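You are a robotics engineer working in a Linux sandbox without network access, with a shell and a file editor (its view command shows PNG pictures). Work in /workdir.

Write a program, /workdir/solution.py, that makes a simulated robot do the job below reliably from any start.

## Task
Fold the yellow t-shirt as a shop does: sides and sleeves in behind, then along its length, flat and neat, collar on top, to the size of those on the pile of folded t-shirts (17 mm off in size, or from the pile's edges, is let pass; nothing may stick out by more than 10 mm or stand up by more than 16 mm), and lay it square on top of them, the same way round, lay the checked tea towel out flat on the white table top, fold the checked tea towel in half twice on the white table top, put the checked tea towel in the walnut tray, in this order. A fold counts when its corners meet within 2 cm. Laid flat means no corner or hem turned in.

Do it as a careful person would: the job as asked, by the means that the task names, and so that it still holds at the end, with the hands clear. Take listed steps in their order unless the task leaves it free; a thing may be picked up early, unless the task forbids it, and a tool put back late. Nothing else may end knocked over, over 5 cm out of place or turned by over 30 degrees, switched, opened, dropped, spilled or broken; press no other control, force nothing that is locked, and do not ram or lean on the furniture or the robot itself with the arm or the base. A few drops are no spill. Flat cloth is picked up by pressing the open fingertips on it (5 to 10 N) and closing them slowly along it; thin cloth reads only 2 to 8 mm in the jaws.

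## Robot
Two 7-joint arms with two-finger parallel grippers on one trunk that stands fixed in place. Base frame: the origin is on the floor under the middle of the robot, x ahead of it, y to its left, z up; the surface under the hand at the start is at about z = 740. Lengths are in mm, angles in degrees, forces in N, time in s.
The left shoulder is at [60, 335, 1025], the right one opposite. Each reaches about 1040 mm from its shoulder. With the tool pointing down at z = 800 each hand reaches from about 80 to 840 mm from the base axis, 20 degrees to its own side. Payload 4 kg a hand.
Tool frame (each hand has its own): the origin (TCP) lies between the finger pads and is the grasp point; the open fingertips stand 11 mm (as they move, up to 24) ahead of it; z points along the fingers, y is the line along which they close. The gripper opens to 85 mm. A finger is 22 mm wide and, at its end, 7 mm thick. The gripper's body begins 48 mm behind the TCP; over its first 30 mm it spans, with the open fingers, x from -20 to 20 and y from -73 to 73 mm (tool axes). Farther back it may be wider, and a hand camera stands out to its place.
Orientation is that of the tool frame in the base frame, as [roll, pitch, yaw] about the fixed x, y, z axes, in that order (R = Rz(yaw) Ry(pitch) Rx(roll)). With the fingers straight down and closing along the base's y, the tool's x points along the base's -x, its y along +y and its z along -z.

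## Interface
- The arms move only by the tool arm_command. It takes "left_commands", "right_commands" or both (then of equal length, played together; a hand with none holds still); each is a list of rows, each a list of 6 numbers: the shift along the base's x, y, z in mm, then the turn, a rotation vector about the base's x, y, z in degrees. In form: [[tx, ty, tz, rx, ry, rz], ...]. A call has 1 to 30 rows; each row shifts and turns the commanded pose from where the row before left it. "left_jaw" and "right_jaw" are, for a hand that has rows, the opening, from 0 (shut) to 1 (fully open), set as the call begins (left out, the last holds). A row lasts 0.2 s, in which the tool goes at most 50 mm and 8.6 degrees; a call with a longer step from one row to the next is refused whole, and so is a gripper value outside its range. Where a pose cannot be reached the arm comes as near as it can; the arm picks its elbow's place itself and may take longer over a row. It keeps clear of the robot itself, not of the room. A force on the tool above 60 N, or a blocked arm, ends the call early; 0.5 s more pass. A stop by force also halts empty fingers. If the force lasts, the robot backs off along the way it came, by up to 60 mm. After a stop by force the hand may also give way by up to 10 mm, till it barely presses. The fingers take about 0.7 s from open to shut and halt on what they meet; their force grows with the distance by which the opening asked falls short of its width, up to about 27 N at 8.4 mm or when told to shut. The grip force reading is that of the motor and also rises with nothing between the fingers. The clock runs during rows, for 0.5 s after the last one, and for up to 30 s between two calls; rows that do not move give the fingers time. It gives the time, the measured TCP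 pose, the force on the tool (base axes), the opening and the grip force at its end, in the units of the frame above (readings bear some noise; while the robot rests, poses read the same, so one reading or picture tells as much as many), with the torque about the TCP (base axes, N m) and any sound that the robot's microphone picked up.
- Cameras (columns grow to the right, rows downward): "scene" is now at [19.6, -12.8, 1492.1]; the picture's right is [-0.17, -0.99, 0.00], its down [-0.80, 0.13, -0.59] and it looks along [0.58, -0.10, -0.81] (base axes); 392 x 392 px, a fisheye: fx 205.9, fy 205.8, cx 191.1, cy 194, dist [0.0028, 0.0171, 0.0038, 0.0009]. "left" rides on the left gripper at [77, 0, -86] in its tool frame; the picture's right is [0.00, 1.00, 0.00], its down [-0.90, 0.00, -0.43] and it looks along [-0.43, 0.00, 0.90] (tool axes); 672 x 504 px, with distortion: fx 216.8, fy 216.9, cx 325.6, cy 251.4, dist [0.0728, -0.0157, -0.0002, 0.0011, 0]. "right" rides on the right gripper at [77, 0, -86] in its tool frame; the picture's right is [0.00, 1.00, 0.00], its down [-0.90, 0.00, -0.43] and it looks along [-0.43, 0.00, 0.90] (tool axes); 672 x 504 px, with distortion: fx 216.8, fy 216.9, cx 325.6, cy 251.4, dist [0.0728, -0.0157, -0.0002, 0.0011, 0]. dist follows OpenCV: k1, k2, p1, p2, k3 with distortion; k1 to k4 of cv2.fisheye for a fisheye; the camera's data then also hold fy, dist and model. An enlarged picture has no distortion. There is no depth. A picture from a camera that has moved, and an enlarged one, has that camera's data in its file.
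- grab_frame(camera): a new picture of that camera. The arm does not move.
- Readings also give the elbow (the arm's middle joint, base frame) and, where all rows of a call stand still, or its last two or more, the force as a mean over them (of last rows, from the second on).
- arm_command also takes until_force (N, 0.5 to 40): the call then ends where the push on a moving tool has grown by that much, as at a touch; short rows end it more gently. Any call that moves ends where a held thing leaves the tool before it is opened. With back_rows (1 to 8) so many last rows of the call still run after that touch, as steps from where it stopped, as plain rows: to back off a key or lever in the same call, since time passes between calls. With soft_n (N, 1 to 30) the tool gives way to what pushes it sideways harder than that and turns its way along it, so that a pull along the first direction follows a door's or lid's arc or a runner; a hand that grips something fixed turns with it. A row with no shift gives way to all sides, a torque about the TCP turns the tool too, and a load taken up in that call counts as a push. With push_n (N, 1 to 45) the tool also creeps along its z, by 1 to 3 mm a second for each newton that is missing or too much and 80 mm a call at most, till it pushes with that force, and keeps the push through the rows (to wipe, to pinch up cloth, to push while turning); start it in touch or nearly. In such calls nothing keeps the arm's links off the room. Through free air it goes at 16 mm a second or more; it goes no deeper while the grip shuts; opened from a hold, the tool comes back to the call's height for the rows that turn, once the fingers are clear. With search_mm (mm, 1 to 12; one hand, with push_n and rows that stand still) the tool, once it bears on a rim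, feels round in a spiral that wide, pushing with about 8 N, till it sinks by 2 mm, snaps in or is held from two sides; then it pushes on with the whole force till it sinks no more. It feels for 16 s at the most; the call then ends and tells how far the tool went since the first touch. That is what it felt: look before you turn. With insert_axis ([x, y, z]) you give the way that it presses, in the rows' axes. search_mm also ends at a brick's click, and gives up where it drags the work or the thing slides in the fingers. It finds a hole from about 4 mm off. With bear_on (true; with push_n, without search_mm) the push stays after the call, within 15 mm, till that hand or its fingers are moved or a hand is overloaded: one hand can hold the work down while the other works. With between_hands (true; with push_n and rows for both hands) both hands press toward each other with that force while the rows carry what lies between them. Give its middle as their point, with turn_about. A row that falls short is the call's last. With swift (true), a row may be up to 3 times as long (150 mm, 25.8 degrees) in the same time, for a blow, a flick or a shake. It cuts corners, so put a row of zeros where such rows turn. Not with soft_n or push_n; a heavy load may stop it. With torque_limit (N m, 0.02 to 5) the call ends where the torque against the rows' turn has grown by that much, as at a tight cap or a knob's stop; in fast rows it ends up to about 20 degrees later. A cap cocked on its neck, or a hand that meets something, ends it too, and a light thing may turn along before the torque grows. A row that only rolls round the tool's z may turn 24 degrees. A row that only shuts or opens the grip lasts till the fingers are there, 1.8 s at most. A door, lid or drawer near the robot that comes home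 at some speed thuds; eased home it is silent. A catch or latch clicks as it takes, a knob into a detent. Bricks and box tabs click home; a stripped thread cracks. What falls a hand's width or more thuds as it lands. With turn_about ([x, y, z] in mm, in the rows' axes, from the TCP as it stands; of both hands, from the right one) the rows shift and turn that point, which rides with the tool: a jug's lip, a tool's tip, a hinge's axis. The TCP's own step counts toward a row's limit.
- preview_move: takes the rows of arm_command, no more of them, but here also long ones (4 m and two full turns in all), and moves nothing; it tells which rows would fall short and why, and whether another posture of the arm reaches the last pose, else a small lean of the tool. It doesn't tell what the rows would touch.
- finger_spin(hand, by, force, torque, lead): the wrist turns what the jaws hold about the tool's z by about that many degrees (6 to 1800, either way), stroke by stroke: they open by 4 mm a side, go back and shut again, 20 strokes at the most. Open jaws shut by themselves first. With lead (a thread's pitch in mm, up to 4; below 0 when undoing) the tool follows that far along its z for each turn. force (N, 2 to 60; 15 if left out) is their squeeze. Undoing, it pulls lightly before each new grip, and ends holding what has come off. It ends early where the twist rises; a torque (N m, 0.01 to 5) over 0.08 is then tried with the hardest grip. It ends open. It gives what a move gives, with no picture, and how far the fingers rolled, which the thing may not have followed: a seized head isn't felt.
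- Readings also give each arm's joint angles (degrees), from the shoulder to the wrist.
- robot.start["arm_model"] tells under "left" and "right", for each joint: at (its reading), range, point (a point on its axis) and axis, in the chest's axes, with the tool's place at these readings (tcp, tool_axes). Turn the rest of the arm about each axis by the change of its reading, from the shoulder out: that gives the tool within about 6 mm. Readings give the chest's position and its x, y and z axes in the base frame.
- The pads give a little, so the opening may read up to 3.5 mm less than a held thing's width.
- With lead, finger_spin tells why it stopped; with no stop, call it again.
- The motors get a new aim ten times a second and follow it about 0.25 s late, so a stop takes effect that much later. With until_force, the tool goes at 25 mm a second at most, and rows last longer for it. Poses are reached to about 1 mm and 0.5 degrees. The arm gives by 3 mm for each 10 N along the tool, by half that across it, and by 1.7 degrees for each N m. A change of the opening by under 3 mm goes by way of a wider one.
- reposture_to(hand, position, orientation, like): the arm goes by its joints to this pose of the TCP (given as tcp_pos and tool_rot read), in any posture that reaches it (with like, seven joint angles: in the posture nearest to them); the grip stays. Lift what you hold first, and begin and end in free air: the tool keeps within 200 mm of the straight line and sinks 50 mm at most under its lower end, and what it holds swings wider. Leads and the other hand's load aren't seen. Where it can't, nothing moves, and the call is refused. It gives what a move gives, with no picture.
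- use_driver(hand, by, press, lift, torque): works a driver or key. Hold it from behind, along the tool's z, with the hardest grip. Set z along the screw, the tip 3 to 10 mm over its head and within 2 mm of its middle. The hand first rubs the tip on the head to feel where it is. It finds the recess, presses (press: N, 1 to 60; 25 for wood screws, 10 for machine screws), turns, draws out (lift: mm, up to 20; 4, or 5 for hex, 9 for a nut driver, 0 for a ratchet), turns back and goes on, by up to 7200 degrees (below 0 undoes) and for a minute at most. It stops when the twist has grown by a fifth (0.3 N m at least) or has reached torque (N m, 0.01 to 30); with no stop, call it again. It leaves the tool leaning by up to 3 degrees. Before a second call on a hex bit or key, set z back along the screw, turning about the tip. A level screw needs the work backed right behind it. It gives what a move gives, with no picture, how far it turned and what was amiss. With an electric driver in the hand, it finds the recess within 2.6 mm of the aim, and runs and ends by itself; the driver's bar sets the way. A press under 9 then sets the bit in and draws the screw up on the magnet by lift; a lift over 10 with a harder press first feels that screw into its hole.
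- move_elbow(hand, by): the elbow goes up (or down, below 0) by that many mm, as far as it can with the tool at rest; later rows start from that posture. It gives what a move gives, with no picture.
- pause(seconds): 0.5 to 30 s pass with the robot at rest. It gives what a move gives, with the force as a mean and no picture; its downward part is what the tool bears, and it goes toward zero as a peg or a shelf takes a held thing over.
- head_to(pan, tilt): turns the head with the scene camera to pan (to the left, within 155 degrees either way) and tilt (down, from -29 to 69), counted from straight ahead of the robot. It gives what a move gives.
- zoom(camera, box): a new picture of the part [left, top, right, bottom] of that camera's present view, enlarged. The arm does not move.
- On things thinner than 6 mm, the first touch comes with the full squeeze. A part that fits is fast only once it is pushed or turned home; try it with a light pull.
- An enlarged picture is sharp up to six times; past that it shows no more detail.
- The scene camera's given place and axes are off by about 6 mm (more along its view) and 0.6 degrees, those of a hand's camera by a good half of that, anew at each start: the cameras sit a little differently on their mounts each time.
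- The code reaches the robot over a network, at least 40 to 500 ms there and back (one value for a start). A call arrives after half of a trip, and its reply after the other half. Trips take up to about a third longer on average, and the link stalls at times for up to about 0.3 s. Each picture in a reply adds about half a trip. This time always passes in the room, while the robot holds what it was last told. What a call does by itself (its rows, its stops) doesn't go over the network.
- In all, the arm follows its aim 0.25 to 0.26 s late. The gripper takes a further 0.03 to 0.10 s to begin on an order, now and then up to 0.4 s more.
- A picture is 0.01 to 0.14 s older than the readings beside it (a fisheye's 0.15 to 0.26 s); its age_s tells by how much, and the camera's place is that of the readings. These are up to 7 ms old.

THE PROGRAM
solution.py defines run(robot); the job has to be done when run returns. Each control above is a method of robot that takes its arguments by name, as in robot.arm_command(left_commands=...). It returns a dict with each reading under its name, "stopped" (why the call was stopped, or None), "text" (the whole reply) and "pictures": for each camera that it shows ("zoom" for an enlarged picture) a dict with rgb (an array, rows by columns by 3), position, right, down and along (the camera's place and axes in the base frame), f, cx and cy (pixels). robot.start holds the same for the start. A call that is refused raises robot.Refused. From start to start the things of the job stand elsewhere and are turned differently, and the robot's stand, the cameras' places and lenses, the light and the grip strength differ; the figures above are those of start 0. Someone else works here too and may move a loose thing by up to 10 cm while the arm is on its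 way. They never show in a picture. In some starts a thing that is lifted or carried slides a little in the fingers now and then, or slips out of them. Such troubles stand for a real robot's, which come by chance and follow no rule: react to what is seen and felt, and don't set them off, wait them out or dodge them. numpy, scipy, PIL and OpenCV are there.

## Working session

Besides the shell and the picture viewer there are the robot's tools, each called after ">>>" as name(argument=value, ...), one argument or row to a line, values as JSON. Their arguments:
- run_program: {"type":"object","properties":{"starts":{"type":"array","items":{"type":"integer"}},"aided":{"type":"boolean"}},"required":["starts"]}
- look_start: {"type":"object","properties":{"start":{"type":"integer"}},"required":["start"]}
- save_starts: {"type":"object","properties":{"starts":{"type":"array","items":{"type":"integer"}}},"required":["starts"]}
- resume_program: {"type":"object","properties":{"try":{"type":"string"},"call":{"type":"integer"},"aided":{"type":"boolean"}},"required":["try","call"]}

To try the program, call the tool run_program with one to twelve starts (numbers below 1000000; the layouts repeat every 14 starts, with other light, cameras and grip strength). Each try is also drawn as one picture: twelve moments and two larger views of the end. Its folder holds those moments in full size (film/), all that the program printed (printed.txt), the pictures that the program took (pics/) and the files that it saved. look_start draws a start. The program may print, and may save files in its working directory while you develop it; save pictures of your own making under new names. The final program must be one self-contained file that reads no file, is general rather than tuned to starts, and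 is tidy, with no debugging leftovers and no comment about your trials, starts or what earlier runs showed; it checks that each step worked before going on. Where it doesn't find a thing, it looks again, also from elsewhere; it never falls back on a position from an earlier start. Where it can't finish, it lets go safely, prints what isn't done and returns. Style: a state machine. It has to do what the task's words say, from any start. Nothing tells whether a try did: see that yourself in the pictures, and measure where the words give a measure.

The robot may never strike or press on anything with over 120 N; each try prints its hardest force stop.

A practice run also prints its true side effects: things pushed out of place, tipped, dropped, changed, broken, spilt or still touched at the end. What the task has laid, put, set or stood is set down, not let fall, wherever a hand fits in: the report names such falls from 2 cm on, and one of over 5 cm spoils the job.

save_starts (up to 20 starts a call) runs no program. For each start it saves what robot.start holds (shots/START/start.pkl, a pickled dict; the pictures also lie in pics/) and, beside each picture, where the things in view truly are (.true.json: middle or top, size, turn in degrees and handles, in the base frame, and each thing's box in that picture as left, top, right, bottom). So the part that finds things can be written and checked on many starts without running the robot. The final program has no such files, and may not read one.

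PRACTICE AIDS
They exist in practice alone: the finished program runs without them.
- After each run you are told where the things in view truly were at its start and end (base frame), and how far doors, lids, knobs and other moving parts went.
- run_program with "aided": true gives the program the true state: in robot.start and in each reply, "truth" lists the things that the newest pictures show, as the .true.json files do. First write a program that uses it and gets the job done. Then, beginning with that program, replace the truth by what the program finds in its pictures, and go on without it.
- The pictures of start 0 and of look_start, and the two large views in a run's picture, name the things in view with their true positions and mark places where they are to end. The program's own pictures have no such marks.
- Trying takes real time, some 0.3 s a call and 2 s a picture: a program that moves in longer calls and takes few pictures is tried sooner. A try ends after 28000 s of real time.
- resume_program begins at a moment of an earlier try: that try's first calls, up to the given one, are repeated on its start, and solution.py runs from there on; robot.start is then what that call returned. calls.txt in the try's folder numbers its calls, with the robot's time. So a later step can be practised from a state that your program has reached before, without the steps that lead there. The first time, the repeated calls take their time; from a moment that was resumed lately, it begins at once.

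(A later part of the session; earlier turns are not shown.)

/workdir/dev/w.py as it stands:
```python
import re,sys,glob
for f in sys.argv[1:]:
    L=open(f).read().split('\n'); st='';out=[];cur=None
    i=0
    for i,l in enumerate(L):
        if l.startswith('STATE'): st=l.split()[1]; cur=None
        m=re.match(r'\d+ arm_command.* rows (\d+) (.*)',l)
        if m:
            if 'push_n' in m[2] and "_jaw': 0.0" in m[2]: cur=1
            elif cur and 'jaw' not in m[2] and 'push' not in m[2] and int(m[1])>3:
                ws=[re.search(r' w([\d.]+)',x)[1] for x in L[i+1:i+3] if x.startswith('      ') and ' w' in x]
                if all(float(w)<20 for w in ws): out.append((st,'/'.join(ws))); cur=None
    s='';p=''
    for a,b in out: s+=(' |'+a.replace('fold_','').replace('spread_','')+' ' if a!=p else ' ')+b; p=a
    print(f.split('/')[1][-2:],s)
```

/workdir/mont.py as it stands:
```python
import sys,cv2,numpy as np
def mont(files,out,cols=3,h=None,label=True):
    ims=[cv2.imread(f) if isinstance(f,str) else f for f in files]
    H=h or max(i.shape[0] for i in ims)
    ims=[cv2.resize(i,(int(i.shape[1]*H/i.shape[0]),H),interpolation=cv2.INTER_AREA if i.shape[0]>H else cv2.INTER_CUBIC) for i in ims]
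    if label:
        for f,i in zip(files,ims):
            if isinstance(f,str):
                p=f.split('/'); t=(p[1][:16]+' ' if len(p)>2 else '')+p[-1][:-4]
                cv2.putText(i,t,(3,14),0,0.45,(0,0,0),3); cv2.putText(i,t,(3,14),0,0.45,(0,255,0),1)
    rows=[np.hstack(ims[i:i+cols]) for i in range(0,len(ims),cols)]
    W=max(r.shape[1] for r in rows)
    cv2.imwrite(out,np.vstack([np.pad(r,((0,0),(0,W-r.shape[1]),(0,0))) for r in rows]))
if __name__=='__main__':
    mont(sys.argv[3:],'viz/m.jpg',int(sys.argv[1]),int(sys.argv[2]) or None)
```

>>> run_program(
  starts=[63,67,58,55,77,81,72,69,91,95,86,83],
  aided=true,
)

```text
start 63: the program ran to its end; ended at 356 s after 186 calls; force stops 0; side effects: none; picture: runs/011_start63/film.png
truly, at the start (base frame, mm): yellow t-shirt middle [778.0, 440.0, 773.0], its own corners (two of the hem, then the upper outer ends) [[727.0, 360.0, 742.0], [703.0, 535.0, 745.0], [773.0, 508.0, 741.0], [782.0, 419.0, 741.0]], the middle of its top edge [795.0, 505.0, 742.0], 19% lying open; checked tea towel middle [536.0, 351.0, 763.0], its own corners [[489.0, 358.0, 741.0], [454.0, 304.0, 774.0], [639.0, 329.0, 741.0], [611.0, 456.0, 743.0]], 20% lying open; white table top top [699.0, 10.0, 740.0], turned 90.0 degrees; linen tray top [788.0, -356.0, 746.0], turned 76.0 degrees; long brass spacer middle [569.0, 708.0, 773.0], turned -90.0 degrees; nylon collar middle [424.0, 685.0, 745.0], turned -90.0 degrees; folded blue t-shirt middle [511.0, -268.0, 771.0], turned -2.0 degrees; domed nut middle [359.0, 695.0, 751.0], turned -90.0 degrees; folded green t-shirt middle [522.0, -258.0, 750.0], turned -5.0 degrees; long brass spacer middle [569.0, 758.0, 773.0], turned -90.0 degrees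; iron bridge middle [489.0, 760.0, 748.0], turned -90.0 degrees
truly, at the end (base frame, mm): yellow t-shirt middle [778.0, 440.0, 773.0], its own corners (two of the hem, then the upper outer ends) [[727.0, 360.0, 742.0], [703.0, 536.0, 745.0], [773.0, 508.0, 741.0], [782.0, 419.0, 741.0]], the middle of its top edge [795.0, 505.0, 742.0], 19% lying open; checked tea towel middle [690.0, 153.0, 750.0], its own corners [[537.0, 14.0, 745.0], [719.0, -76.0, 741.0], [617.0, 280.0, 746.0], [656.0, 319.0, 747.0]], 49% lying open; white table top top [699.0, 10.0, 740.0], turned 90.0 degrees; linen tray top [788.0, -356.0, 746.0], turned 76.0 degrees; walnut tray middle [788.0, -356.0, 755.0], turned 76.0 degrees; folded blue t-shirt middle [511.0, -268.0, 771.0], turned -2.0 degrees; folded green t-shirt middle [522.0, -258.0, 750.0], turned -5.0 degrees; long brass spacer middle [569.0, 708.0, 773.0], turned -90.0 degrees
<run_path>.Stop: not open

start 67: the program ran to its end; ended at 471 s after 267 calls; force stops 0; side effects: none; picture: runs/011_start67/film.png
truly, at the start (base frame, mm): yellow t-shirt middle [773.0, 509.0, 773.0], its own corners (two of the hem, then the upper outer ends) [[725.0, 428.0, 742.0], [695.0, 602.0, 745.0], [765.0, 577.0, 741.0], [777.0, 488.0, 741.0]], the middle of its top edge [787.0, 575.0, 742.0], 18% lying open; checked tea towel middle [486.0, 433.0, 760.0], its own corners [[441.0, 463.0, 741.0], [382.0, 403.0, 765.0], [561.0, 391.0, 741.0], [590.0, 528.0, 741.0]], 23% lying open; white table top top [699.0, 110.0, 740.0], turned 90.0 degrees; linen tray top [739.0, -219.0, 746.0], turned 90.0 degrees; folded blue t-shirt middle [475.0, -215.0, 771.0], turned 2.0 degrees; folded green t-shirt middle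 [481.0, -204.0, 750.0], turned 0.0 degrees
truly, at the end (base frame, mm): yellow t-shirt middle [774.0, 510.0, 772.0], its own corners (two of the hem, then the upper outer ends) [[724.0, 429.0, 741.0], [695.0, 602.0, 745.0], [765.0, 577.0, 741.0], [777.0, 488.0, 741.0]], the middle of its top edge [788.0, 575.0, 742.0], 18% lying open; checked tea towel middle [714.0, 134.0, 756.0], its own corners [[613.0, 163.0, 744.0], [632.0, 136.0, 741.0], [648.0, 261.0, 750.0], [686.0, 252.0, 756.0]], 32% lying open; white table top top [699.0, 110.0, 740.0], turned 90.0 degrees; linen tray top [733.0, 162.0, 746.0], turned 90.0 degrees; nylon collar middle [424.0, 785.0, 745.0], turned -90.0 degrees; domed nut middle [359.0, 795.0, 751.0], turned -90.0 degrees; folded blue t-shirt middle [475.0, -215.0, 771.0], turned 2.0 degrees; long brass spacer middle [569.0, 808.0, 773.0], turned -90.0 degrees; folded green t-shirt middle [481.0, -204.0, 750.0], turned 0.0 degrees; thumb nut middle [359.0, 860.0, 746.0], turned -90.0 degrees; grind wheel middle [424.0, 860.0, 746.0], turned -90.0 degrees
<run_path>.Stop: end

start 58: the program ran to its end; ended at 604 s after 346 calls; force stops 0; side effects: none; picture: runs/011_start58/film.png
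truly, at the start (base frame, mm): yellow t-shirt middle [799.0, 521.0, 773.0], its own corners (two of the hem, then the upper outer ends) [[773.0, 430.0, 742.0], [699.0, 591.0, 745.0], [774.0, 585.0, 741.0], [808.0, 502.0, 741.0]], the middle of its top edge [796.0, 588.0, 742.0], 18% lying open; checked tea towel middle [511.0, 478.0, 761.0], its own corners [[471.0, 524.0, 741.0], [406.0, 459.0, 750.0], [619.0, 474.0, 741.0], [613.0, 565.0, 741.0]], 20% lying open; white table top top [699.0, 110.0, 740.0], turned 90.0 degrees; linen tray top [693.0, 42.0, 746.0], turned -161.0 degrees
truly, at the end (base frame, mm): yellow t-shirt middle [799.0, 521.0, 773.0], its own corners (two of the hem, then the upper outer ends) [[773.0, 430.0, 742.0], [699.0, 591.0, 745.0], [774.0, 585.0, 741.0], [808.0, 502.0, 741.0]], the middle of its top edge [796.0, 588.0, 742.0], 18% lying open; checked tea towel middle [728.0, 105.0, 755.0], its own corners [[663.0, 248.0, 747.0], [737.0, 230.0, 749.0], [617.0, 65.0, 781.0], [622.0, 127.0, 742.0]], 33% lying open; white table top top [699.0, 110.0, 740.0], turned 90.0 degrees; linen tray top [742.0, 121.0, 746.0], turned -90.0 degrees; nylon collar middle [424.0, 785.0, 745.0], turned -90.0 degrees; domed nut middle [359.0, 795.0, 751.0], turned -90.0 degrees; folded blue t-shirt middle [585.0, -280.0, 771.0], turned 14.0 degrees; folded green t-shirt middle [583.0, -266.0, 750.0], turned 11.0 degrees; long brass spacer middle [569.0, 808.0, 773.0], turned -90.0 degrees; thumb nut middle [359.0, 860.0, 746.0], turned -90.0 degrees; grind wheel middle [424.0, 860.0, 746.0], turned -90.0 degrees; iron bridge middle [489.0, 860.0, 748.0], turned -90.0 degrees
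halve_towel: the left hand is empty
<run_path>.Stop: end

start 55: the program ran to its end; ended at 605 s after 307 calls; force stops 0; side effects: none; picture: runs/011_start55/film.png
truly, at the start (base frame, mm): yellow t-shirt middle [793.0, 504.0, 773.0], its own corners (two of the hem, then the upper outer ends) [[744.0, 423.0, 742.0], [715.0, 597.0, 745.0], [786.0, 572.0, 741.0], [797.0, 483.0, 741.0]], the middle of its top edge [808.0, 570.0, 742.0], 18% lying open; checked tea towel middle [517.0, 422.0, 762.0], its own corners [[471.0, 445.0, 741.0], [419.0, 394.0, 769.0], [626.0, 414.0, 741.0], [596.0, 528.0, 742.0]], 20% lying open; white table top top [699.0, 110.0, 740.0], turned 90.0 degrees; linen tray top [640.0, 115.0, 746.0], turned -35.0 degrees; long brass spacer middle [569.0, 808.0, 773.0], turned -90.0 degrees; nylon collar middle [424.0, 785.0, 745.0], turned -90.0 degrees
truly, at the end (base frame, mm): yellow t-shirt middle [793.0, 504.0, 773.0], its own corners (two of the hem, then the upper outer ends) [[744.0, 423.0, 742.0], [715.0, 597.0, 745.0], [786.0, 572.0, 741.0], [797.0, 483.0, 741.0]], the middle of its top edge [808.0, 570.0, 742.0], 18% lying open; checked tea towel middle [641.0, 8.0, 760.0], its own corners [[560.0, 45.0, 770.0], [502.0, 91.0, 741.0], [513.0, -12.0, 756.0], [658.0, -90.0, 777.0]], 35% lying open; white table top top [699.0, 110.0, 740.0], turned 90.0 degrees; linen tray top [713.0, 52.0, 746.0], turned -88.0 degrees; nylon collar middle [424.0, 785.0, 745.0], turned -90.0 degrees; domed nut middle [359.0, 795.0, 751.0], turned -90.0 degrees; folded blue t-shirt middle [573.0, -301.0, 771.0], turned 3.0 degrees; folded green t-shirt middle [579.0, -289.0, 750.0], turned 0.0 degrees; long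 brass spacer middle [569.0, 808.0, 773.0], turned -90.0 degrees; thumb nut middle [359.0, 860.0, 746.0], turned -90.0 degrees; grind wheel middle [424.0, 860.0, 746.0], turned -90.0 degrees
<run_path>.Stop: end

start 77: the program ran to its end; ended at 476 s after 252 calls; force stops 0; side effects: none; picture: runs/011_start77/film.png
truly, at the start (base frame, mm): yellow t-shirt middle [778.0, 440.0, 773.0], its own corners (two of the hem, then the upper outer ends) [[727.0, 360.0, 742.0], [703.0, 535.0, 745.0], [773.0, 508.0, 741.0], [782.0, 418.0, 741.0]], the middle of its top edge [795.0, 505.0, 742.0], 19% lying open; checked tea towel middle [536.0, 350.0, 763.0], its own corners [[489.0, 358.0, 741.0], [454.0, 304.0, 774.0], [639.0, 329.0, 741.0], [611.0, 456.0, 743.0]], 20% lying open; white table top top [699.0, 10.0, 740.0], turned 90.0 degrees; linen tray top [788.0, -357.0, 746.0], turned 76.0 degrees; nylon collar middle [424.0, 685.0, 745.0], turned -90.0 degrees; long brass spacer middle [569.0, 708.0, 773.0], turned -90.0 degrees; folded blue t-shirt middle [511.0, -268.0, 771.0], turned -2.0 degrees; domed nut middle [359.0, 695.0, 751.0], turned -90.0 degrees
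truly, at the end (base frame, mm): yellow t-shirt middle [778.0, 440.0, 773.0], its own corners (two of the hem, then the upper outer ends) [[723.0, 363.0, 742.0], [703.0, 535.0, 745.0], [773.0, 508.0, 741.0], [782.0, 418.0, 741.0]], the middle of its top edge [795.0, 505.0, 742.0], 19% lying open; checked tea towel middle [694.0, 90.0, 758.0], its own corners [[661.0, 242.0, 756.0], [661.0, 218.0, 749.0], [579.0, 67.0, 746.0], [599.0, 67.0, 741.0]], 31% lying open; white table top top [699.0, 10.0, 740.0], turned 90.0 degrees; linen tray top [720.0, 111.0, 746.0], turned 90.0 degrees; domed nut middle [359.0, 695.0, 751.0], turned -90.0 degrees; nylon collar middle [424.0, 685.0, 745.0], turned -90.0 degrees; thumb nut middle [359.0, 760.0, 746.0], turned -90.0 degrees; long brass spacer middle [569.0, 708.0, 773.0], turned -90.0 degrees; grind wheel middle [424.0, 760.0, 746.0], turned -90.0 degrees; folded blue t-shirt middle [516.0, -277.0, 771.0], turned -2.0 degrees; iron bridge middle [489.0, 760.0, 748.0], turned -90.0 degrees; long brass spacer middle [569.0, 758.0, 773.0], turned -90.0 degrees; folded green t-shirt middle [521.0, -259.0, 750.0], turned -4.0 degrees; thumb nut middle [359.0, 820.0, 746.0], turned -90.0 degrees; burr spindle middle [569.0, 810.0, 820.0], turned -90.0 degrees; pin block middle [569.0, 760.0, 752.0], turned -90.0 degrees
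<run_path>.Stop: end

start 81: the program ran to its end; ended at 528 s after 274 calls; force stops 0; side effects: none; picture: runs/011_start81/film.png
truly, at the start (base frame, mm): yellow t-shirt middle [773.0, 509.0, 773.0], its own corners (two of the hem, then the upper outer ends) [[725.0, 428.0, 742.0], [695.0, 602.0, 745.0], [765.0, 577.0, 741.0], [777.0, 488.0, 741.0]], the middle of its top edge [787.0, 575.0, 742.0], 18% lying open; checked tea towel middle [486.0, 433.0, 760.0], its own corners [[441.0, 463.0, 741.0], [382.0, 403.0, 765.0], [561.0, 391.0, 741.0], [590.0, 528.0, 741.0]], 23% lying open; white table top top [699.0, 110.0, 740.0], turned 90.0 degrees; linen tray top [739.0, -219.0, 746.0], turned 90.0 degrees; folded blue t-shirt middle [475.0, -215.0, 771.0], turned 2.0 degrees; folded green t-shirt middle [481.0, -204.0, 750.0], turned 0.0 degrees
truly, at the end (base frame, mm): yellow t-shirt middle [777.0, 519.0, 771.0], its own corners (two of the hem, then the upper outer ends) [[718.0, 434.0, 743.0], [694.0, 604.0, 743.0], [765.0, 578.0, 741.0], [780.0, 495.0, 741.0]], the middle of its top edge [790.0, 582.0, 742.0], 19% lying open; checked tea towel middle [611.0, 244.0, 742.0], its own corners [[735.0, 406.0, 762.0], [465.0, 456.0, 758.0], [499.0, 31.0, 749.0], [784.0, 52.0, 747.0]], 89% lying open; white table top top [699.0, 110.0, 740.0], turned 90.0 degrees; linen tray top [738.0, -223.0, 746.0], turned 90.0 degrees; nylon collar middle [424.0, 785.0, 745.0], turned -90.0 degrees; domed nut middle [359.0, 795.0, 751.0], turned -90.0 degrees; folded blue t-shirt middle [475.0, -215.0, 771.0], turned 2.0 degrees; long brass spacer middle [569.0, 808.0, 773.0], turned -90.0 degrees; folded green t-shirt middle [481.0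, -204.0, 750.0], turned 0.0 degrees; thumb nut middle [359.0, 860.0, 746.0], turned -90.0 degrees; grind wheel middle [424.0, 860.0, 746.0], turned -90.0 degrees
halve_towel: no way to reach that
halve_towel: no way to reach that
halve_towel: no way to reach that
halve_towel: no way to reach that
halve_towel: no way to reach that
halve_towel: no way to reach that
halve_towel: no way to reach that
halve_towel: no way to reach that
Giving up in halve_towel.
Not done: fold the t-shirt and lay it on the pile; put the pile back in its place; fold the tea towel in half twice; put the tea towel in the tray; put the tray back in its place

start 72: the program ran to its end; ended at 505 s after 251 calls; force stops 0; side effects: none; picture: runs/011_start72/film.png
truly, at the start (base frame, mm): yellow t-shirt middle [799.0, 521.0, 773.0], its own corners (two of the hem, then the upper outer ends) [[773.0, 431.0, 742.0], [699.0, 591.0, 745.0], [774.0, 585.0, 741.0], [808.0, 502.0, 741.0]], the middle of its top edge [796.0, 589.0, 742.0], 18% lying open; checked tea towel middle [511.0, 478.0, 761.0], its own corners [[471.0, 524.0, 741.0], [406.0, 459.0, 750.0], [618.0, 474.0, 741.0], [613.0, 565.0, 741.0]], 20% lying open; white table top top [699.0, 110.0, 740.0], turned 90.0 degrees; linen tray top [693.0, 43.0, 746.0], turned -161.0 degrees; walnut tray middle [693.0, 43.0, 755.0], turned -161.0 degrees
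truly, at the end (base frame, mm): yellow t-shirt middle [799.0, 522.0, 773.0], its own corners (two of the hem, then the upper outer ends) [[772.0, 430.0, 742.0], [699.0, 591.0, 745.0], [774.0, 585.0, 741.0], [808.0, 502.0, 741.0]], the middle of its top edge [796.0, 589.0, 742.0], 18% lying open; checked tea towel middle [747.0, 123.0, 752.0], its own corners [[663.0, 204.0, 747.0], [697.0, 239.0, 761.0], [680.0, 234.0, 766.0], [689.0, 211.0, 747.0]], 28% lying open; white table top top [699.0, 110.0, 740.0], turned 90.0 degrees; linen tray top [747.0, 119.0, 746.0], turned -90.0 degrees; nylon collar middle [424.0, 785.0, 745.0], turned -90.0 degrees; domed nut middle [359.0, 795.0, 751.0], turned -90.0 degrees; folded blue t-shirt middle [585.0, -280.0, 771.0], turned 14.0 degrees; long brass spacer middle [569.0, 808.0, 773.0], turned -90.0 degrees; folded green t-shirt middle [583.0, -266.0, 750.0], turned 11.0 degrees; thumb nut middle [359.0, 860.0, 746.0], turned -90.0 degrees; grind wheel middle [424.0, 860.0, 746.0], turned -90.0 degrees; iron bridge middle [489.0, 860.0, 748.0], turned -90.0 degrees
<run_path>.Stop: end

start 69: the program ran to its end; ended at 569 s after 319 calls; force stops 0; side effects: none; picture: runs/011_start69/film.png
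truly, at the start (base frame, mm): yellow t-shirt middle [793.0, 504.0, 773.0], its own corners (two of the hem, then the upper outer ends) [[744.0, 423.0, 742.0], [715.0, 597.0, 745.0], [786.0, 572.0, 741.0], [797.0, 483.0, 741.0]], the middle of its top edge [808.0, 570.0, 742.0], 18% lying open; checked tea towel middle [517.0, 422.0, 762.0], its own corners [[471.0, 445.0, 741.0], [419.0, 394.0, 769.0], [626.0, 414.0, 741.0], [596.0, 528.0, 742.0]], 20% lying open; white table top top [699.0, 110.0, 740.0], turned 90.0 degrees; linen tray top [640.0, 115.0, 746.0], turned -35.0 degrees; nylon collar middle [424.0, 785.0, 745.0], turned -90.0 degrees; walnut tray middle [640.0, 115.0, 755.0], turned -35.0 degrees; long brass spacer middle [569.0, 808.0, 773.0], turned -90.0 degrees; domed nut middle [359.0, 795.0, 751.0], turned -90.0 degrees
truly, at the end (base frame, mm): yellow t-shirt middle [793.0, 504.0, 773.0], its own corners (two of the hem, then the upper outer ends) [[744.0, 423.0, 742.0], [715.0, 597.0, 745.0], [786.0, 572.0, 741.0], [797.0, 483.0, 741.0]], the middle of its top edge [808.0, 570.0, 742.0], 18% lying open; checked tea towel middle [712.0, 92.0, 755.0], its own corners [[695.0, 200.0, 747.0], [632.0, 198.0, 763.0], [624.0, 142.0, 741.0], [638.0, 150.0, 763.0]], 30% lying open; white table top top [699.0, 110.0, 740.0], turned 90.0 degrees; linen tray top [725.0, 94.0, 746.0], turned -90.0 degrees; nylon collar middle [424.0, 785.0, 745.0], turned -90.0 degrees; folded blue t-shirt middle [573.0, -301.0, 771.0], turned 3.0 degrees; domed nut middle [359.0, 795.0, 751.0], turned -90.0 degrees; folded green t-shirt middle [579.0, -289.0, 750.0], turned 0.0 degrees; long brass spacer middle [569.0, 808.0, 773.0], turned -90.0 degrees; thumb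 nut middle [359.0, 860.0, 746.0], turned -90.0 degrees; grind wheel middle [424.0, 860.0, 746.0], turned -90.0 degrees; iron bridge middle [489.0, 860.0, 748.0], turned -90.0 degrees
<run_path>.Stop: end

start 91: the program ran to its end; ended at 597 s after 307 calls; force stops 0; side effects: none; picture: runs/011_start91/film.png
truly, at the start (base frame, mm): yellow t-shirt middle [778.0, 440.0, 773.0], its own corners (two of the hem, then the upper outer ends) [[727.0, 360.0, 742.0], [703.0, 535.0, 745.0], [773.0, 508.0, 741.0], [782.0, 418.0, 741.0]], the middle of its top edge [795.0, 505.0, 742.0], 19% lying open; checked tea towel middle [536.0, 350.0, 763.0], its own corners [[489.0, 358.0, 741.0], [454.0, 304.0, 774.0], [639.0, 329.0, 741.0], [611.0, 456.0, 743.0]], 20% lying open; white table top top [699.0, 10.0, 740.0], turned 90.0 degrees; linen tray top [788.0, -357.0, 746.0], turned 76.0 degrees; folded blue t-shirt middle [511.0, -268.0, 771.0], turned -2.0 degrees; folded green t-shirt middle [521.0, -258.0, 750.0], turned -5.0 degrees; nylon collar middle [424.0, 685.0, 745.0], turned -90.0 degrees; long brass spacer middle [569.0, 708.0, 773.0], turned -90.0 degrees
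truly, at the end (base frame, mm): yellow t-shirt middle [780.0, 442.0, 772.0], its own corners (two of the hem, then the upper outer ends) [[725.0, 362.0, 742.0], [704.0, 536.0, 745.0], [773.0, 508.0, 741.0], [782.0, 418.0, 741.0]], the middle of its top edge [795.0, 505.0, 742.0], 19% lying open; checked tea towel middle [720.0, 88.0, 757.0], its own corners [[683.0, 224.0, 748.0], [718.0, 223.0, 747.0], [619.0, 60.0, 741.0], [619.0, 101.0, 755.0]], 31% lying open; white table top top [699.0, 10.0, 740.0], turned 90.0 degrees; linen tray top [734.0, 111.0, 746.0], turned 90.0 degrees; domed nut middle [359.0, 695.0, 751.0], turned -90.0 degrees; nylon collar middle [424.0, 685.0, 745.0], turned -90.0 degrees; thumb nut middle [359.0, 760.0, 746.0], turned -90.0 degrees; long brass spacer middle [569.0, 708.0, 773.0], turned -90.0 degrees; grind wheel middle [424.0, 760.0, 746.0], turned -90.0 degrees; iron bridge middle [489.0, 760.0, 748.0], turned -90.0 degrees; folded blue t-shirt middle [511.0, -268.0, 771.0], turned -2.0 degrees; long brass spacer middle [569.0, 758.0, 773.0], turned -90.0 degrees; folded green t-shirt middle [521.0, -258.0, 750.0], turned -5.0 degrees; thumb nut middle [359.0, 820.0, 746.0], turned -90.0 degrees; burr spindle middle [569.0, 810.0, 820.0], turned -90.0 degrees; pin block middle [569.0, 760.0, 752.0], turned -90.0 degrees
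halve_towel: the left hand is empty
<run_path>.Stop: end

start 95: the program ran to its end; ended at 745 s after 366 calls; force stops 0; side effects: none; picture: runs/011_start95/film.png
truly, at the start (base frame, mm): yellow t-shirt middle [773.0, 509.0, 773.0], its own corners (two of the hem, then the upper outer ends) [[725.0, 428.0, 742.0], [695.0, 602.0, 745.0], [765.0, 577.0, 741.0], [777.0, 488.0, 741.0]], the middle of its top edge [787.0, 575.0, 742.0], 18% lying open; checked tea towel middle [486.0, 433.0, 760.0], its own corners [[441.0, 463.0, 741.0], [382.0, 403.0, 765.0], [561.0, 391.0, 741.0], [590.0, 528.0, 741.0]], 23% lying open; white table top top [699.0, 110.0, 740.0], turned 90.0 degrees; linen tray top [739.0, -219.0, 746.0], turned 90.0 degrees; folded blue t-shirt middle [475.0, -215.0, 771.0], turned 2.0 degrees; folded green t-shirt middle [481.0, -204.0, 750.0], turned 0.0 degrees; nylon collar middle [424.0, 785.0, 745.0], turned -90.0 degrees; long brass spacer middle [569.0, 808.0, 773.0], turned -90.0 degrees; domed nut middle [359.0, 795.0, 751.0], turned -90.0 degrees; long brass spacer middle [569.0, 858.0, 773.0], turned -90.0 degrees; grind wheel middle [424.0, 860.0, 746.0], turned -90.0 degrees; iron bridge middle [489.0, 860.0, 748.0], turned -90.0 degrees; thumb nut middle [359.0, 860.0, 746.0], turned -90.0 degrees; burr spindle middle [569.0, 910.0, 820.0], turned -90.0 degrees; pin block middle [569.0, 860.0, 752.0], turned -90.0 degrees
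truly, at the end (base frame, mm): yellow t-shirt middle [773.0, 510.0, 772.0], its own corners (two of the hem, then the upper outer ends) [[720.0, 430.0, 742.0], [695.0, 603.0, 745.0], [765.0, 577.0, 741.0], [777.0, 488.0, 741.0]], the middle of its top edge [787.0, 575.0, 742.0], 18% lying open; checked tea towel middle [716.0, 137.0, 756.0], its own corners [[587.0, 115.0, 741.0], [638.0, 173.0, 742.0], [682.0, 281.0, 750.0], [708.0, 271.0, 752.0]], 33% lying open; white table top top [699.0, 110.0, 740.0], turned 90.0 degrees; linen tray top [739.0, 156.0, 746.0], turned 90.0 degrees; nylon collar middle [424.0, 785.0, 745.0], turned -90.0 degrees; domed nut middle [359.0, 795.0, 751.0], turned -90.0 degrees; folded blue t-shirt middle [474.0, -236.0, 771.0], turned 6.0 degrees; folded green t-shirt middle [477.0, -216.0, 750.0], turned 3.0 degrees; long brass spacer middle [569.0, 808.0, 773.0], turned -90.0 degrees; thumb nut middle [359.0, 860.0, 746.0], turned -90.0 degrees; grind wheel middle [424.0, 860.0, 746.0], turned -90.0 degrees; iron bridge middle [489.0, 860.0, 748.0], turned -90.0 degrees
halve_towel: a hand fell short of its path
<run_path>.Stop: end

start 86: the program ran to its end; ended at 584 s after 290 calls; force stops 0; side effects: none; picture: runs/011_start86/film.png
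truly, at the start (base frame, mm): yellow t-shirt middle [799.0, 521.0, 773.0], its own corners (two of the hem, then the upper outer ends) [[773.0, 430.0, 742.0], [699.0, 591.0, 745.0], [774.0, 585.0, 741.0], [808.0, 502.0, 741.0]], the middle of its top edge [796.0, 588.0, 742.0], 18% lying open; checked tea towel middle [511.0, 478.0, 761.0], its own corners [[471.0, 524.0, 741.0], [406.0, 459.0, 750.0], [619.0, 474.0, 741.0], [613.0, 565.0, 741.0]], 20% lying open; white table top top [699.0, 110.0, 740.0], turned 90.0 degrees; linen tray top [693.0, 42.0, 746.0], turned -161.0 degrees
truly, at the end (base frame, mm): yellow t-shirt middle [799.0, 521.0, 773.0], its own corners (two of the hem, then the upper outer ends) [[773.0, 430.0, 742.0], [699.0, 591.0, 745.0], [774.0, 585.0, 741.0], [808.0, 502.0, 741.0]], the middle of its top edge [796.0, 588.0, 742.0], 18% lying open; checked tea towel middle [755.0, 189.0, 763.0], its own corners [[718.0, 21.0, 747.0], [702.0, 127.0, 801.0], [663.0, 251.0, 787.0], [682.0, 270.0, 778.0]], 32% lying open; white table top top [699.0, 110.0, 740.0], turned 90.0 degrees; linen tray top [766.0, 147.0, 746.0], turned -93.0 degrees; nylon collar middle [424.0, 785.0, 745.0], turned -90.0 degrees; domed nut middle [359.0, 795.0, 751.0], turned -90.0 degrees; folded blue t-shirt middle [585.0, -280.0, 771.0], turned 14.0 degrees; folded green t-shirt middle [583.0, -266.0, 750.0], turned 11.0 degrees; long brass spacer middle [569.0, 808.0, 773.0], turned -90.0 degrees; thumb nut middle [359.0, 860.0, 746.0], turned -90.0 degrees; grind wheel middle [424.0, 860.0, 746.0], turned -90.0 degrees; iron bridge middle [489.0, 860.0, 748.0], turned -90.0 degrees
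load_tray: stopped in row 5 (left hand): the held thing left the tool; the commanded pose is now the measured one
<run_path>.Stop: end

start 83: the program ran to its end; ended at 583 s after 314 calls; force stops 0; side effects: none; picture: runs/011_start83/film.png
truly, at the start (base frame, mm): yellow t-shirt middle [793.0, 504.0, 773.0], its own corners (two of the hem, then the upper outer ends) [[744.0, 423.0, 742.0], [715.0, 598.0, 745.0], [786.0, 573.0, 741.0], [797.0, 483.0, 741.0]], the middle of its top edge [808.0, 570.0, 742.0], 18% lying open; checked tea towel middle [517.0, 422.0, 762.0], its own corners [[471.0, 445.0, 741.0], [418.0, 394.0, 769.0], [626.0, 414.0, 741.0], [596.0, 528.0, 742.0]], 20% lying open; white table top top [699.0, 110.0, 740.0], turned 90.0 degrees; linen tray top [640.0, 115.0, 746.0], turned -35.0 degrees; nylon collar middle [424.0, 785.0, 745.0], turned -90.0 degrees; long brass spacer middle [569.0, 808.0, 773.0], turned -90.0 degrees; walnut tray middle [640.0, 115.0, 755.0], turned -35.0 degrees; domed nut middle [359.0, 795.0, 751.0], turned -90.0 degrees; long brass spacer middle [569.0, 858.0, 773.0], turned -90.0 degrees; grind wheel middle [424.0, 860.0, 746.0], turned -90.0 degrees; iron bridge middle [489.0, 860.0, 748.0], turned -90.0 degrees; thumb nut middle [359.0, 860.0, 746.0], turned -90.0 degrees; burr spindle middle [569.0, 910.0, 820.0], turned -90.0 degrees; pin block middle [569.0, 860.0, 752.0], turned -90.0 degrees; folded blue t-shirt middle [573.0, -301.0, 771.0], turned 3.0 degrees
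truly, at the end (base frame, mm): yellow t-shirt middle [793.0, 504.0, 773.0], its own corners (two of the hem, then the upper outer ends) [[744.0, 423.0, 742.0], [715.0, 598.0, 745.0], [786.0, 573.0, 741.0], [797.0, 483.0, 741.0]], the middle of its top edge [808.0, 570.0, 742.0], 18% lying open; checked tea towel middle [742.0, 61.0, 753.0], its own corners [[687.0, 174.0, 750.0], [663.0, 149.0, 749.0], [652.0, 101.0, 789.0], [647.0, 135.0, 771.0]], 27% lying open; white table top top [699.0, 110.0, 740.0], turned 90.0 degrees; linen tray top [749.0, 76.0, 746.0], turned -90.0 degrees; nylon collar middle [424.0, 785.0, 745.0], turned -90.0 degrees; domed nut middle [359.0, 795.0, 751.0], turned -90.0 degrees; folded blue t-shirt middle [573.0, -303.0, 771.0], turned 4.0 degrees; folded green t-shirt middle [578.0, -290.0, 750.0], turned 2.0 degrees; long brass spacer middle [569.0, 808.0, 773.0], turned -90.0 degrees; thumb nut middle [359.0, 860.0, 746.0], turned -90.0 degrees; grind wheel middle [424.0, 860.0, 746.0], turned -90.0 degrees; iron bridge middle [489.0, 860.0, 748.0], turned -90.0 degrees
halve_towel: the left hand is empty
<run_path>.Stop: end
```

```bash
cd /workdir; for s in 63 67 58 55 77 81 72 69 91 95 86 83; do echo "== $s $(grep VARIANT runs/011_start$s/log.txt)"; grep -E "^(RES|SETBACK)" runs/011_start$s/log.txt | sed 's/RES //; s/ call [0-9]*//; s/, /,/g; s/\.0 / /; s/ sides//; s/ open//; s/ vis.*//' | cut -c1-110; done
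```

```text
== 63 VARIANT 2 18 (50, 7, 16) [0, 2, 3]
== 67 VARIANT 2 18 (50, 13, 16) [1, 4, 5]
open pic 5 0.98 top 21 [-15,-7,-5,-5] z [2,21,6,6]
S pic 6 0.99 top 12 [-4,-1,0,-4] z [2,12,6,5]
S pic 7 0.99 top 7 [2,2,1,-4] z [6,5,6,5]
L1 pic 8 0.96 top 19 [-12,-34,-1,-2] z [7,14,3,4]
S pic 9 0.87 top 29 [-63,-16,-3,-28] z [9,1,7,5]
L4 pic 10 0.98 top 19 [-11,-12,-18,-7] z [16,7,3,19]
S pic 11 0.95 top 15 [-12,-6,-7,-25] z [14,9,1,12]
L5 pic 12 0.94 top 18 [-5,-60,-16,-18] z [13,7,1,13]
S pic 13 0.88 top 23 [-2,-80,-13,-14] z [6,8,1,13]
== 58 VARIANT 2 18 (66, 7, 16) [2, 3, 1]
open pic 6 0.95 top 28 [-13,-3,-4,-44] z [1,2,6,1]
S pic 7 0.97 top 7 [-2,-9,-3,-4] z [1,2,6,2]
S pic 8 0.95 top 7 [-9,-2,2,-9] z [1,2,4,2]
L2 pic 9 0.97 top 16 [2,-2,1,-30] z [1,2,4,1]
S pic 10 0.9 top 15 [-1,-29,-3,-39] z [1,2,5,1]
SETBACK the right hand is empty
open pic 12 0.92 top 16 [-3,-14,-1,-56] z [1,2,4,1]
L1 pic 13 0.87 top 18 [-60,-35,-67,-9] z [4,1,3,3]
S pic 14 0.84 top 16 [-58,-17,-75,-6] z [2,1,2,4]
SETBACK halve_towel the left hand is empty
== 55 VARIANT 2 28 (66, 13, 16) [5, 0, 4]
SETBACK spread_towel stopped in row 11 (left hand): the held thing left the tool; the commanded pose is now th
open pic 7 0.95 top 31 [-36,-34,-23,-20] z [1,1,3,31]
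S pic 8 0.92 top 21 [-33,-25,-6,-21] z [1,1,1,6]
S pic 9 0.97 top 19 [-13,-17,-3,-7] z [1,19,3,5]
L5 pic 10 0.93 top 23 [-15,-19,-3,-36] z [1,19,5,3]
S pic 11 0.91 top 19 [-12,-21,-8,-35] z [2,19,5,2]
L0 pic 12 0.94 top 22 [-14,-16,-10,-51] z [3,18,7,1]
S pic 13 0.95 top 14 [-6,-14,-8,-5] z [1,14,6,10]
L4 pic 14 0.9 top 15 [-80,-14,-44,-1] z [1,8,6,2]
S pic 15 0.81 top 18 [-76,-23,-50,-5] z [1,18,6,3]
== 77 VARIANT 2 28 (40, 18, 16) [3, 5, 0]
open pic 5 0.96 top 13 [0,-10,-19,-13] z [1,1,1,6]
S pic 6 0.98 top 8 [-1,-12,-1,-3] z [1,1,1,5]
S pic 7 0.98 top 8 [-1,-5,1,-8] z [1,2,1,8]
L3 pic 8 0.98 top 8 [-1,-5,1,-8] z [1,2,1,8]
S pic 9 0.95 top 8 [0,-19,0,-2] z [1,1,1,5]
L5 pic 10 0.96 top 14 [-32,-60,-2,-6] z [9,1,1,6]
S pic 11 0.91 top 14 [-30,-59,-3,-36] z [9,1,1,4]
L0 pic 12 0.94 top 16 [-26,-52,-8,-32] z [5,1,1,1]
S pic 13 0.93 top 14 [-19,-41,-5,-43] z [1,1,1,7]
== 81 VARIANT 2 28 (54, 10, 28) [4, 1, 2]
open pic 6 0.95 top 26 [-9,-9,-31,-77] z [1,1,1,1]
S pic 7 0.95 top 16 [-5,-5,-8,-44] z [3,1,4,1]
S pic 8 0.98 top 8 [1,-4,2,-2] z [1,1,4,-7]
L4 pic 9 0.99 top 18 [-20,-7,-8,-6] z [12,18,14,14]
S pic 10 0.87 top 18 [-29,-14,-9,-48] z [11,18,9,14]
L1 pic 11 0.95 top 19 [-18,-4,-18,-18] z [4,19,9,4]
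S pic 12 0.91 top 18 [-19,-8,-15,-33] z [7,18,9,9]
L2 pic 13 0.93 top 22 [-24,-11,-5,-34] z [22,18,9,8]
S pic 14 0.89 top 22 [-19,-10,-8,-78] z [22,18,9,7]
SETBACK halve_towel no way to reach that
SETBACK halve_towel no way to reach that
SETBACK halve_towel no way to reach that
SETBACK halve_towel no way to reach that
SETBACK halve_towel no way to reach that
SETBACK halve_towel no way to reach that
SETBACK halve_towel no way to reach that
SETBACK halve_towel no way to reach that
== 72 VARIANT 4 18 (50, 7, 16) [1, 4, 5]
open pic 4 0.81 top 31 [-76,-121,-5,-33] z [7,24,2,1]
S pic 5 0.92 top 20 [-44,-83,3,-1] z [5,3,1,1]
S pic 6 0.91 top 36 [-24,-47,-1,-5] z [5,36,1,1]
L1 pic 7 0.91 top 33 [-53,-84,-2,1] z [5,14,1,1]
S pic 8 0.95 top 35 [-41,-67,2,-1] z [5,32,1,1]
L4 pic 9 0.87 top 33 [-13,-45,-54,1] z [1,1,33,6]
S pic 10 0.9 top 17 [-10,-27,-52,-1] z [1,3,2,5]
L5 pic 11 0.88 top 24 [-27,-29,-6,-41] z [1,1,8,2]
S pic 12 0.95 top 17 [-27,-36,-8,-8] z [1,2,8,2]
== 69 VARIANT 4 18 (50, 13, 16) [2, 3, 1]
open pic 6 0.97 top 13 [0,-4,-15,-12] z [5,1,1,1]
S pic 7 0.95 top 8 [-2,-13,-1,-6] z [8,1,1,1]
S pic 8 0.9 top 12 [-3,-12,-4,-38] z [7,1,1,1]
L2 pic 9 0.92 top 20 [-7,-10,-8,-72] z [1,1,1,1]
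S pic 10 0.82 top 26 [-8,-8,-6,-120] z [1,1,1,1]
L3 pic 11 0.8 top 20 [-126,-23,-87,-7] z [5,2,1,12]
S pic 12 0.72 top 30 [-150,-45,-87,-17] z [1,1,3,11]
L1 pic 13 0.79 top 33 [-123,-69,-68,-8] z [3,2,8,11]
S pic 14 0.73 top 21 [-145,-26,-75,-21] z [1,2,2,8]
== 91 VARIANT 4 18 (66, 7, 16) [5, 0, 4]
open pic 5 0.95 top 17 [-18,-41,-17,-13] z [1,1,1,1]
S pic 6 0.97 top 15 [-4,-39,-11,-3] z [1,1,1,1]
S pic 7 0.88 top 23 [-4,-14,-3,-50] z [1,1,1,1]
L5 pic 8 0.87 top 41 [-3,-75,-45,-76] z [1,3,1,1]
S pic 9 0.87 top 29 [-1,-8,-45,-88] z [1,1,1,1]
L0 pic 10 0.92 top 25 [-14,-19,-63,-44] z [1,1,1,1]
S pic 11 0.9 top 15 [-16,-24,-16,-48] z [1,1,1,1]
L4 pic 12 0.83 top 19 [-77,-11,-76,-21] z [11,3,4,11]
S pic 13 0.67 top 38 [-82,-85,-90,-28] z [10,3,1,12]
SETBACK halve_towel the left hand is empty
== 95 VARIANT 4 28 (66, 13, 16) [3, 5, 0]
open pic 6 0.96 top 20 [-11,-14,0,-32] z [1,1,9,6]
S pic 7 0.92 top 15 [-10,-11,-2,-26] z [1,1,9,6]
S pic 8 0.96 top 13 [0,-10,-4,-7] z [1,3,3,5]
L3 pic 9 0.96 top 13 [0,-10,-4,-7] z [1,3,3,5]
S pic 10 0.97 top 9 [1,-3,-2,-4] z [1,3,4,7]
L5 pic 11 0.98 top 16 [-1,-2,-2,-34] z [1,3,3,1]
S pic 12 0.81 top 20 [-1,-99,-10,-48] z [1,2,2,1]
SETBACK the left hand is empty
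open pic 17 0.82 top 33 [-88,-52,-79,-8] z [1,10,1,1]
SETBACK halve_towel a hand fell short of its path
== 86 VARIANT 4 28 (40, 18, 16) [4, 1, 2]
open pic 4 0.95 top 14 [-10,-18,-11,-3] z [1,1,5,1]
S pic 5 0.9 top 15 [-3,-32,-5,-12] z [1,2,4,1]
S pic 6 0.84 top 20 [-2,-61,-3,-15] z [1,3,1,1]
L4 pic 7 0.93 top 21 [-5,-1,-44,-9] z [6,3,1,16]
S pic 8 0.97 top 13 [-5,-9,-7,-5] z [6,2,3,13]
L1 pic 9 0.97 top 13 [-4,-19,-10,-3] z [6,1,2,13]
S pic 10 0.87 top 21 [-5,-14,-8,-61] z [5,3,3,12]
L2 pic 11 0.96 top 13 [-1,-10,-3,-29] z [1,2,3,9]
S pic 12 0.88 top 13 [-5,-35,-16,-26] z [1,2,2,10]
SETBACK load_tray stopped in row 5 (left hand): the held thing left the tool; the commanded pose is now the me
== 83 VARIANT 4 28 (54, 10, 28) [0, 2, 3]
open pic 5 0.98 top 12 [-5,-22,-5,0] z [1,1,1,1]
S pic 6 0.96 top 10 [-6,-4,-3,-9] z [1,2,1,1]
S pic 7 0.92 top 13 [0,-28,-6,-2] z [1,2,1,1]
L0 pic 8 0.97 top 14 [-1,-20,-2,1] z [1,1,1,2]
S pic 9 0.94 top 11 [-1,-6,-2,-9] z [1,2,1,1]
L2 pic 10 0.97 top 14 [-1,-3,-3,-22] z [1,3,1,1]
S pic 11 0.89 top 19 [0,-37,-17,-4] z [1,2,1,1]
L3 pic 12 0.82 top 24 [-97,-3,-107,-29] z [11,7,7,3]
S pic 13 0.64 top 33 [-103,-6,-101,-66] z [10,17,7,1]
SETBACK halve_towel the left hand is empty
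```

```bash
cd /workdir; f(){ ls runs/011_start$1/v*.jpg | grep -E "_(open|S|L[0-9])_" | head -9; }; python3 mont.py 9 215 $(f 67) $(f 69) $(f 86) $(f 83) $(f 72) $(f 55) $(f 81)
```

```text
(no output)
```

View /workdir/viz/m.jpg

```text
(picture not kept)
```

```bash
cd /workdir
f(){ ls runs/011_start$1/v*.jpg | grep -E "quarter|fetch_tray|load|check" | tail -5; }; python3 mont.py 10 195 $(f 67) $(f 58) $(f 55) $(f 77) $(f 72) $(f 69) $(f 91) $(f 95) $(f 86) $(f 83); python3 dev/w.py runs/011_start*/log.txt | sed 's/|.*|halve/|halve/'; for s in 67 58 55 77 72 69 91 95 86 83; do echo "$s $(grep VARIANT runs/011_start$s/log.txt | grep -o '(.*)')"; awk '/STATE quarter_towel/{p=1} p' runs/011_start$s/log.txt | grep "   T " | head -3 | sed "s/.*own_corners'://; s/, 'lies.*//; s/, /,/g" | tr '\n' ' '; echo; done
```

```text
55  |halve_towel 2.6/1.9 |quarter_towel 2.2/10.0
58  |halve_towel 2.2/2.2 |quarter_towel 3.0/3.4 |load_tray 2.2/1.7
63  |towel 1.8 2.0/2.0 4.1/2.3 2.5/2.4 3.6/2.7 5.3 2.1/2.2 4.7/2.4 3.1/2.5
67  |halve_towel 1.9/1.9 |quarter_towel 2.5/3.5 |load_tray 1.8/1.7
69  |halve_towel 2.5/1.4 |quarter_towel 4.0/5.0 |load_tray 2.1/3.3
72  |halve_towel 2.0/1.9 |quarter_towel 8.3/4.3 |load_tray 3.1/3.1
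77  |halve_towel 2.0/2.4 |quarter_towel 2.4/3.9 |load_tray 6.3/2.4
81  |towel 4.3 2.6/2.4 2.4/2.3 1.5/2.2 2.5/2.0 1.7/1.7 1.9/2.3
83  |halve_towel 2.0/2.1 |quarter_towel 3.6/3.2 |load_tray 2.1/3.8
86  |halve_towel 1.4/2.2 |quarter_towel 2.1/2.9 |load_tray 0.0/3.8 1.8/1.6
91  |halve_towel 2.0/2.0 |quarter_towel 4.0/3.7 |load_tray 9.1/5.4
95  |halve_towel 2.1/2.0 |quarter_towel 3.5/3.5 |load_tray 2.4/2.0
67 (50, 13, 16)
 [[408,179,741],[699,178,741],[696,231,741],[429,192,760]]  [[410,195,752],[462,173,741],[385,279,786],[373,257,764]]  [[403,185,741],[508,161,741],[468,284,744],[446,256,746]] 
58 (66, 7, 16)
 [[699,200,741],[475,233,743],[406,178,746],[643,198,742]]  [[394,228,761],[400,224,819],[437,82,741],[440,132,741]]  [[440,231,741],[493,221,747],[430,72,741],[442,133,741]] 
55 (66, 13, 16)
 [[433,194,743],[643,186,756],[618,91,752],[438,187,743]]  [[386,200,814],[418,199,771],[451,69,751],[374,54,745]]  [[487,201,755],[498,174,741],[484,60,745],[379,44,744]] 
77 (40, 18, 16)
 [[702,233,743],[428,205,741],[412,201,745],[709,187,741]]  [[422,230,773],[416,202,789],[413,117,741],[431,106,741]]  [[450,227,741],[470,204,743],[403,80,741],[446,95,741]] 
72 (50, 7, 16)
 [[728,200,741],[457,218,755],[412,209,748],[702,214,745]]  [[423,207,763],[388,223,811],[384,219,781],[425,220,793]]  [[441,196,741],[475,223,759],[447,212,753],[491,216,741]] 
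69 (50, 13, 16)
 [[674,197,748],[528,176,755],[510,82,741],[663,183,741]]  [[420,197,823],[351,176,752],[427,179,745],[410,185,806]]  [[528,200,741],[419,179,741],[477,193,741],[495,175,743]] 
91 (66, 7, 16)
 [[386,208,741],[662,221,761],[708,199,741],[429,189,741]]  [[405,216,778],[422,220,823],[441,85,741],[401,119,750]]  [[452,219,741],[520,219,749],[485,87,741],[423,102,741]] 
95 (66, 13, 16)
 [[399,180,745],[692,221,748],[716,222,741],[424,216,743]]  [[427,148,741],[454,167,741],[430,267,783],[412,272,804]]  [[412,117,745],[475,176,741],[483,281,745],[491,287,743]] 
86 (40, 18, 16)
 [[413,213,741],[707,218,742],[721,216,744],[429,241,749]]  [[340,107,741],[442,161,744],[417,218,753],[400,229,787]]  [[384,111,741],[454,153,741],[430,213,743],[479,228,756]] 
83 (54, 10, 28)
 [[417,190,743],[710,182,758],[713,173,745],[420,189,741]]  [[383,193,793],[433,170,781],[432,157,763],[409,186,791]]  [[460,181,741],[545,165,741],[503,117,741],[484,163,741]] 
```

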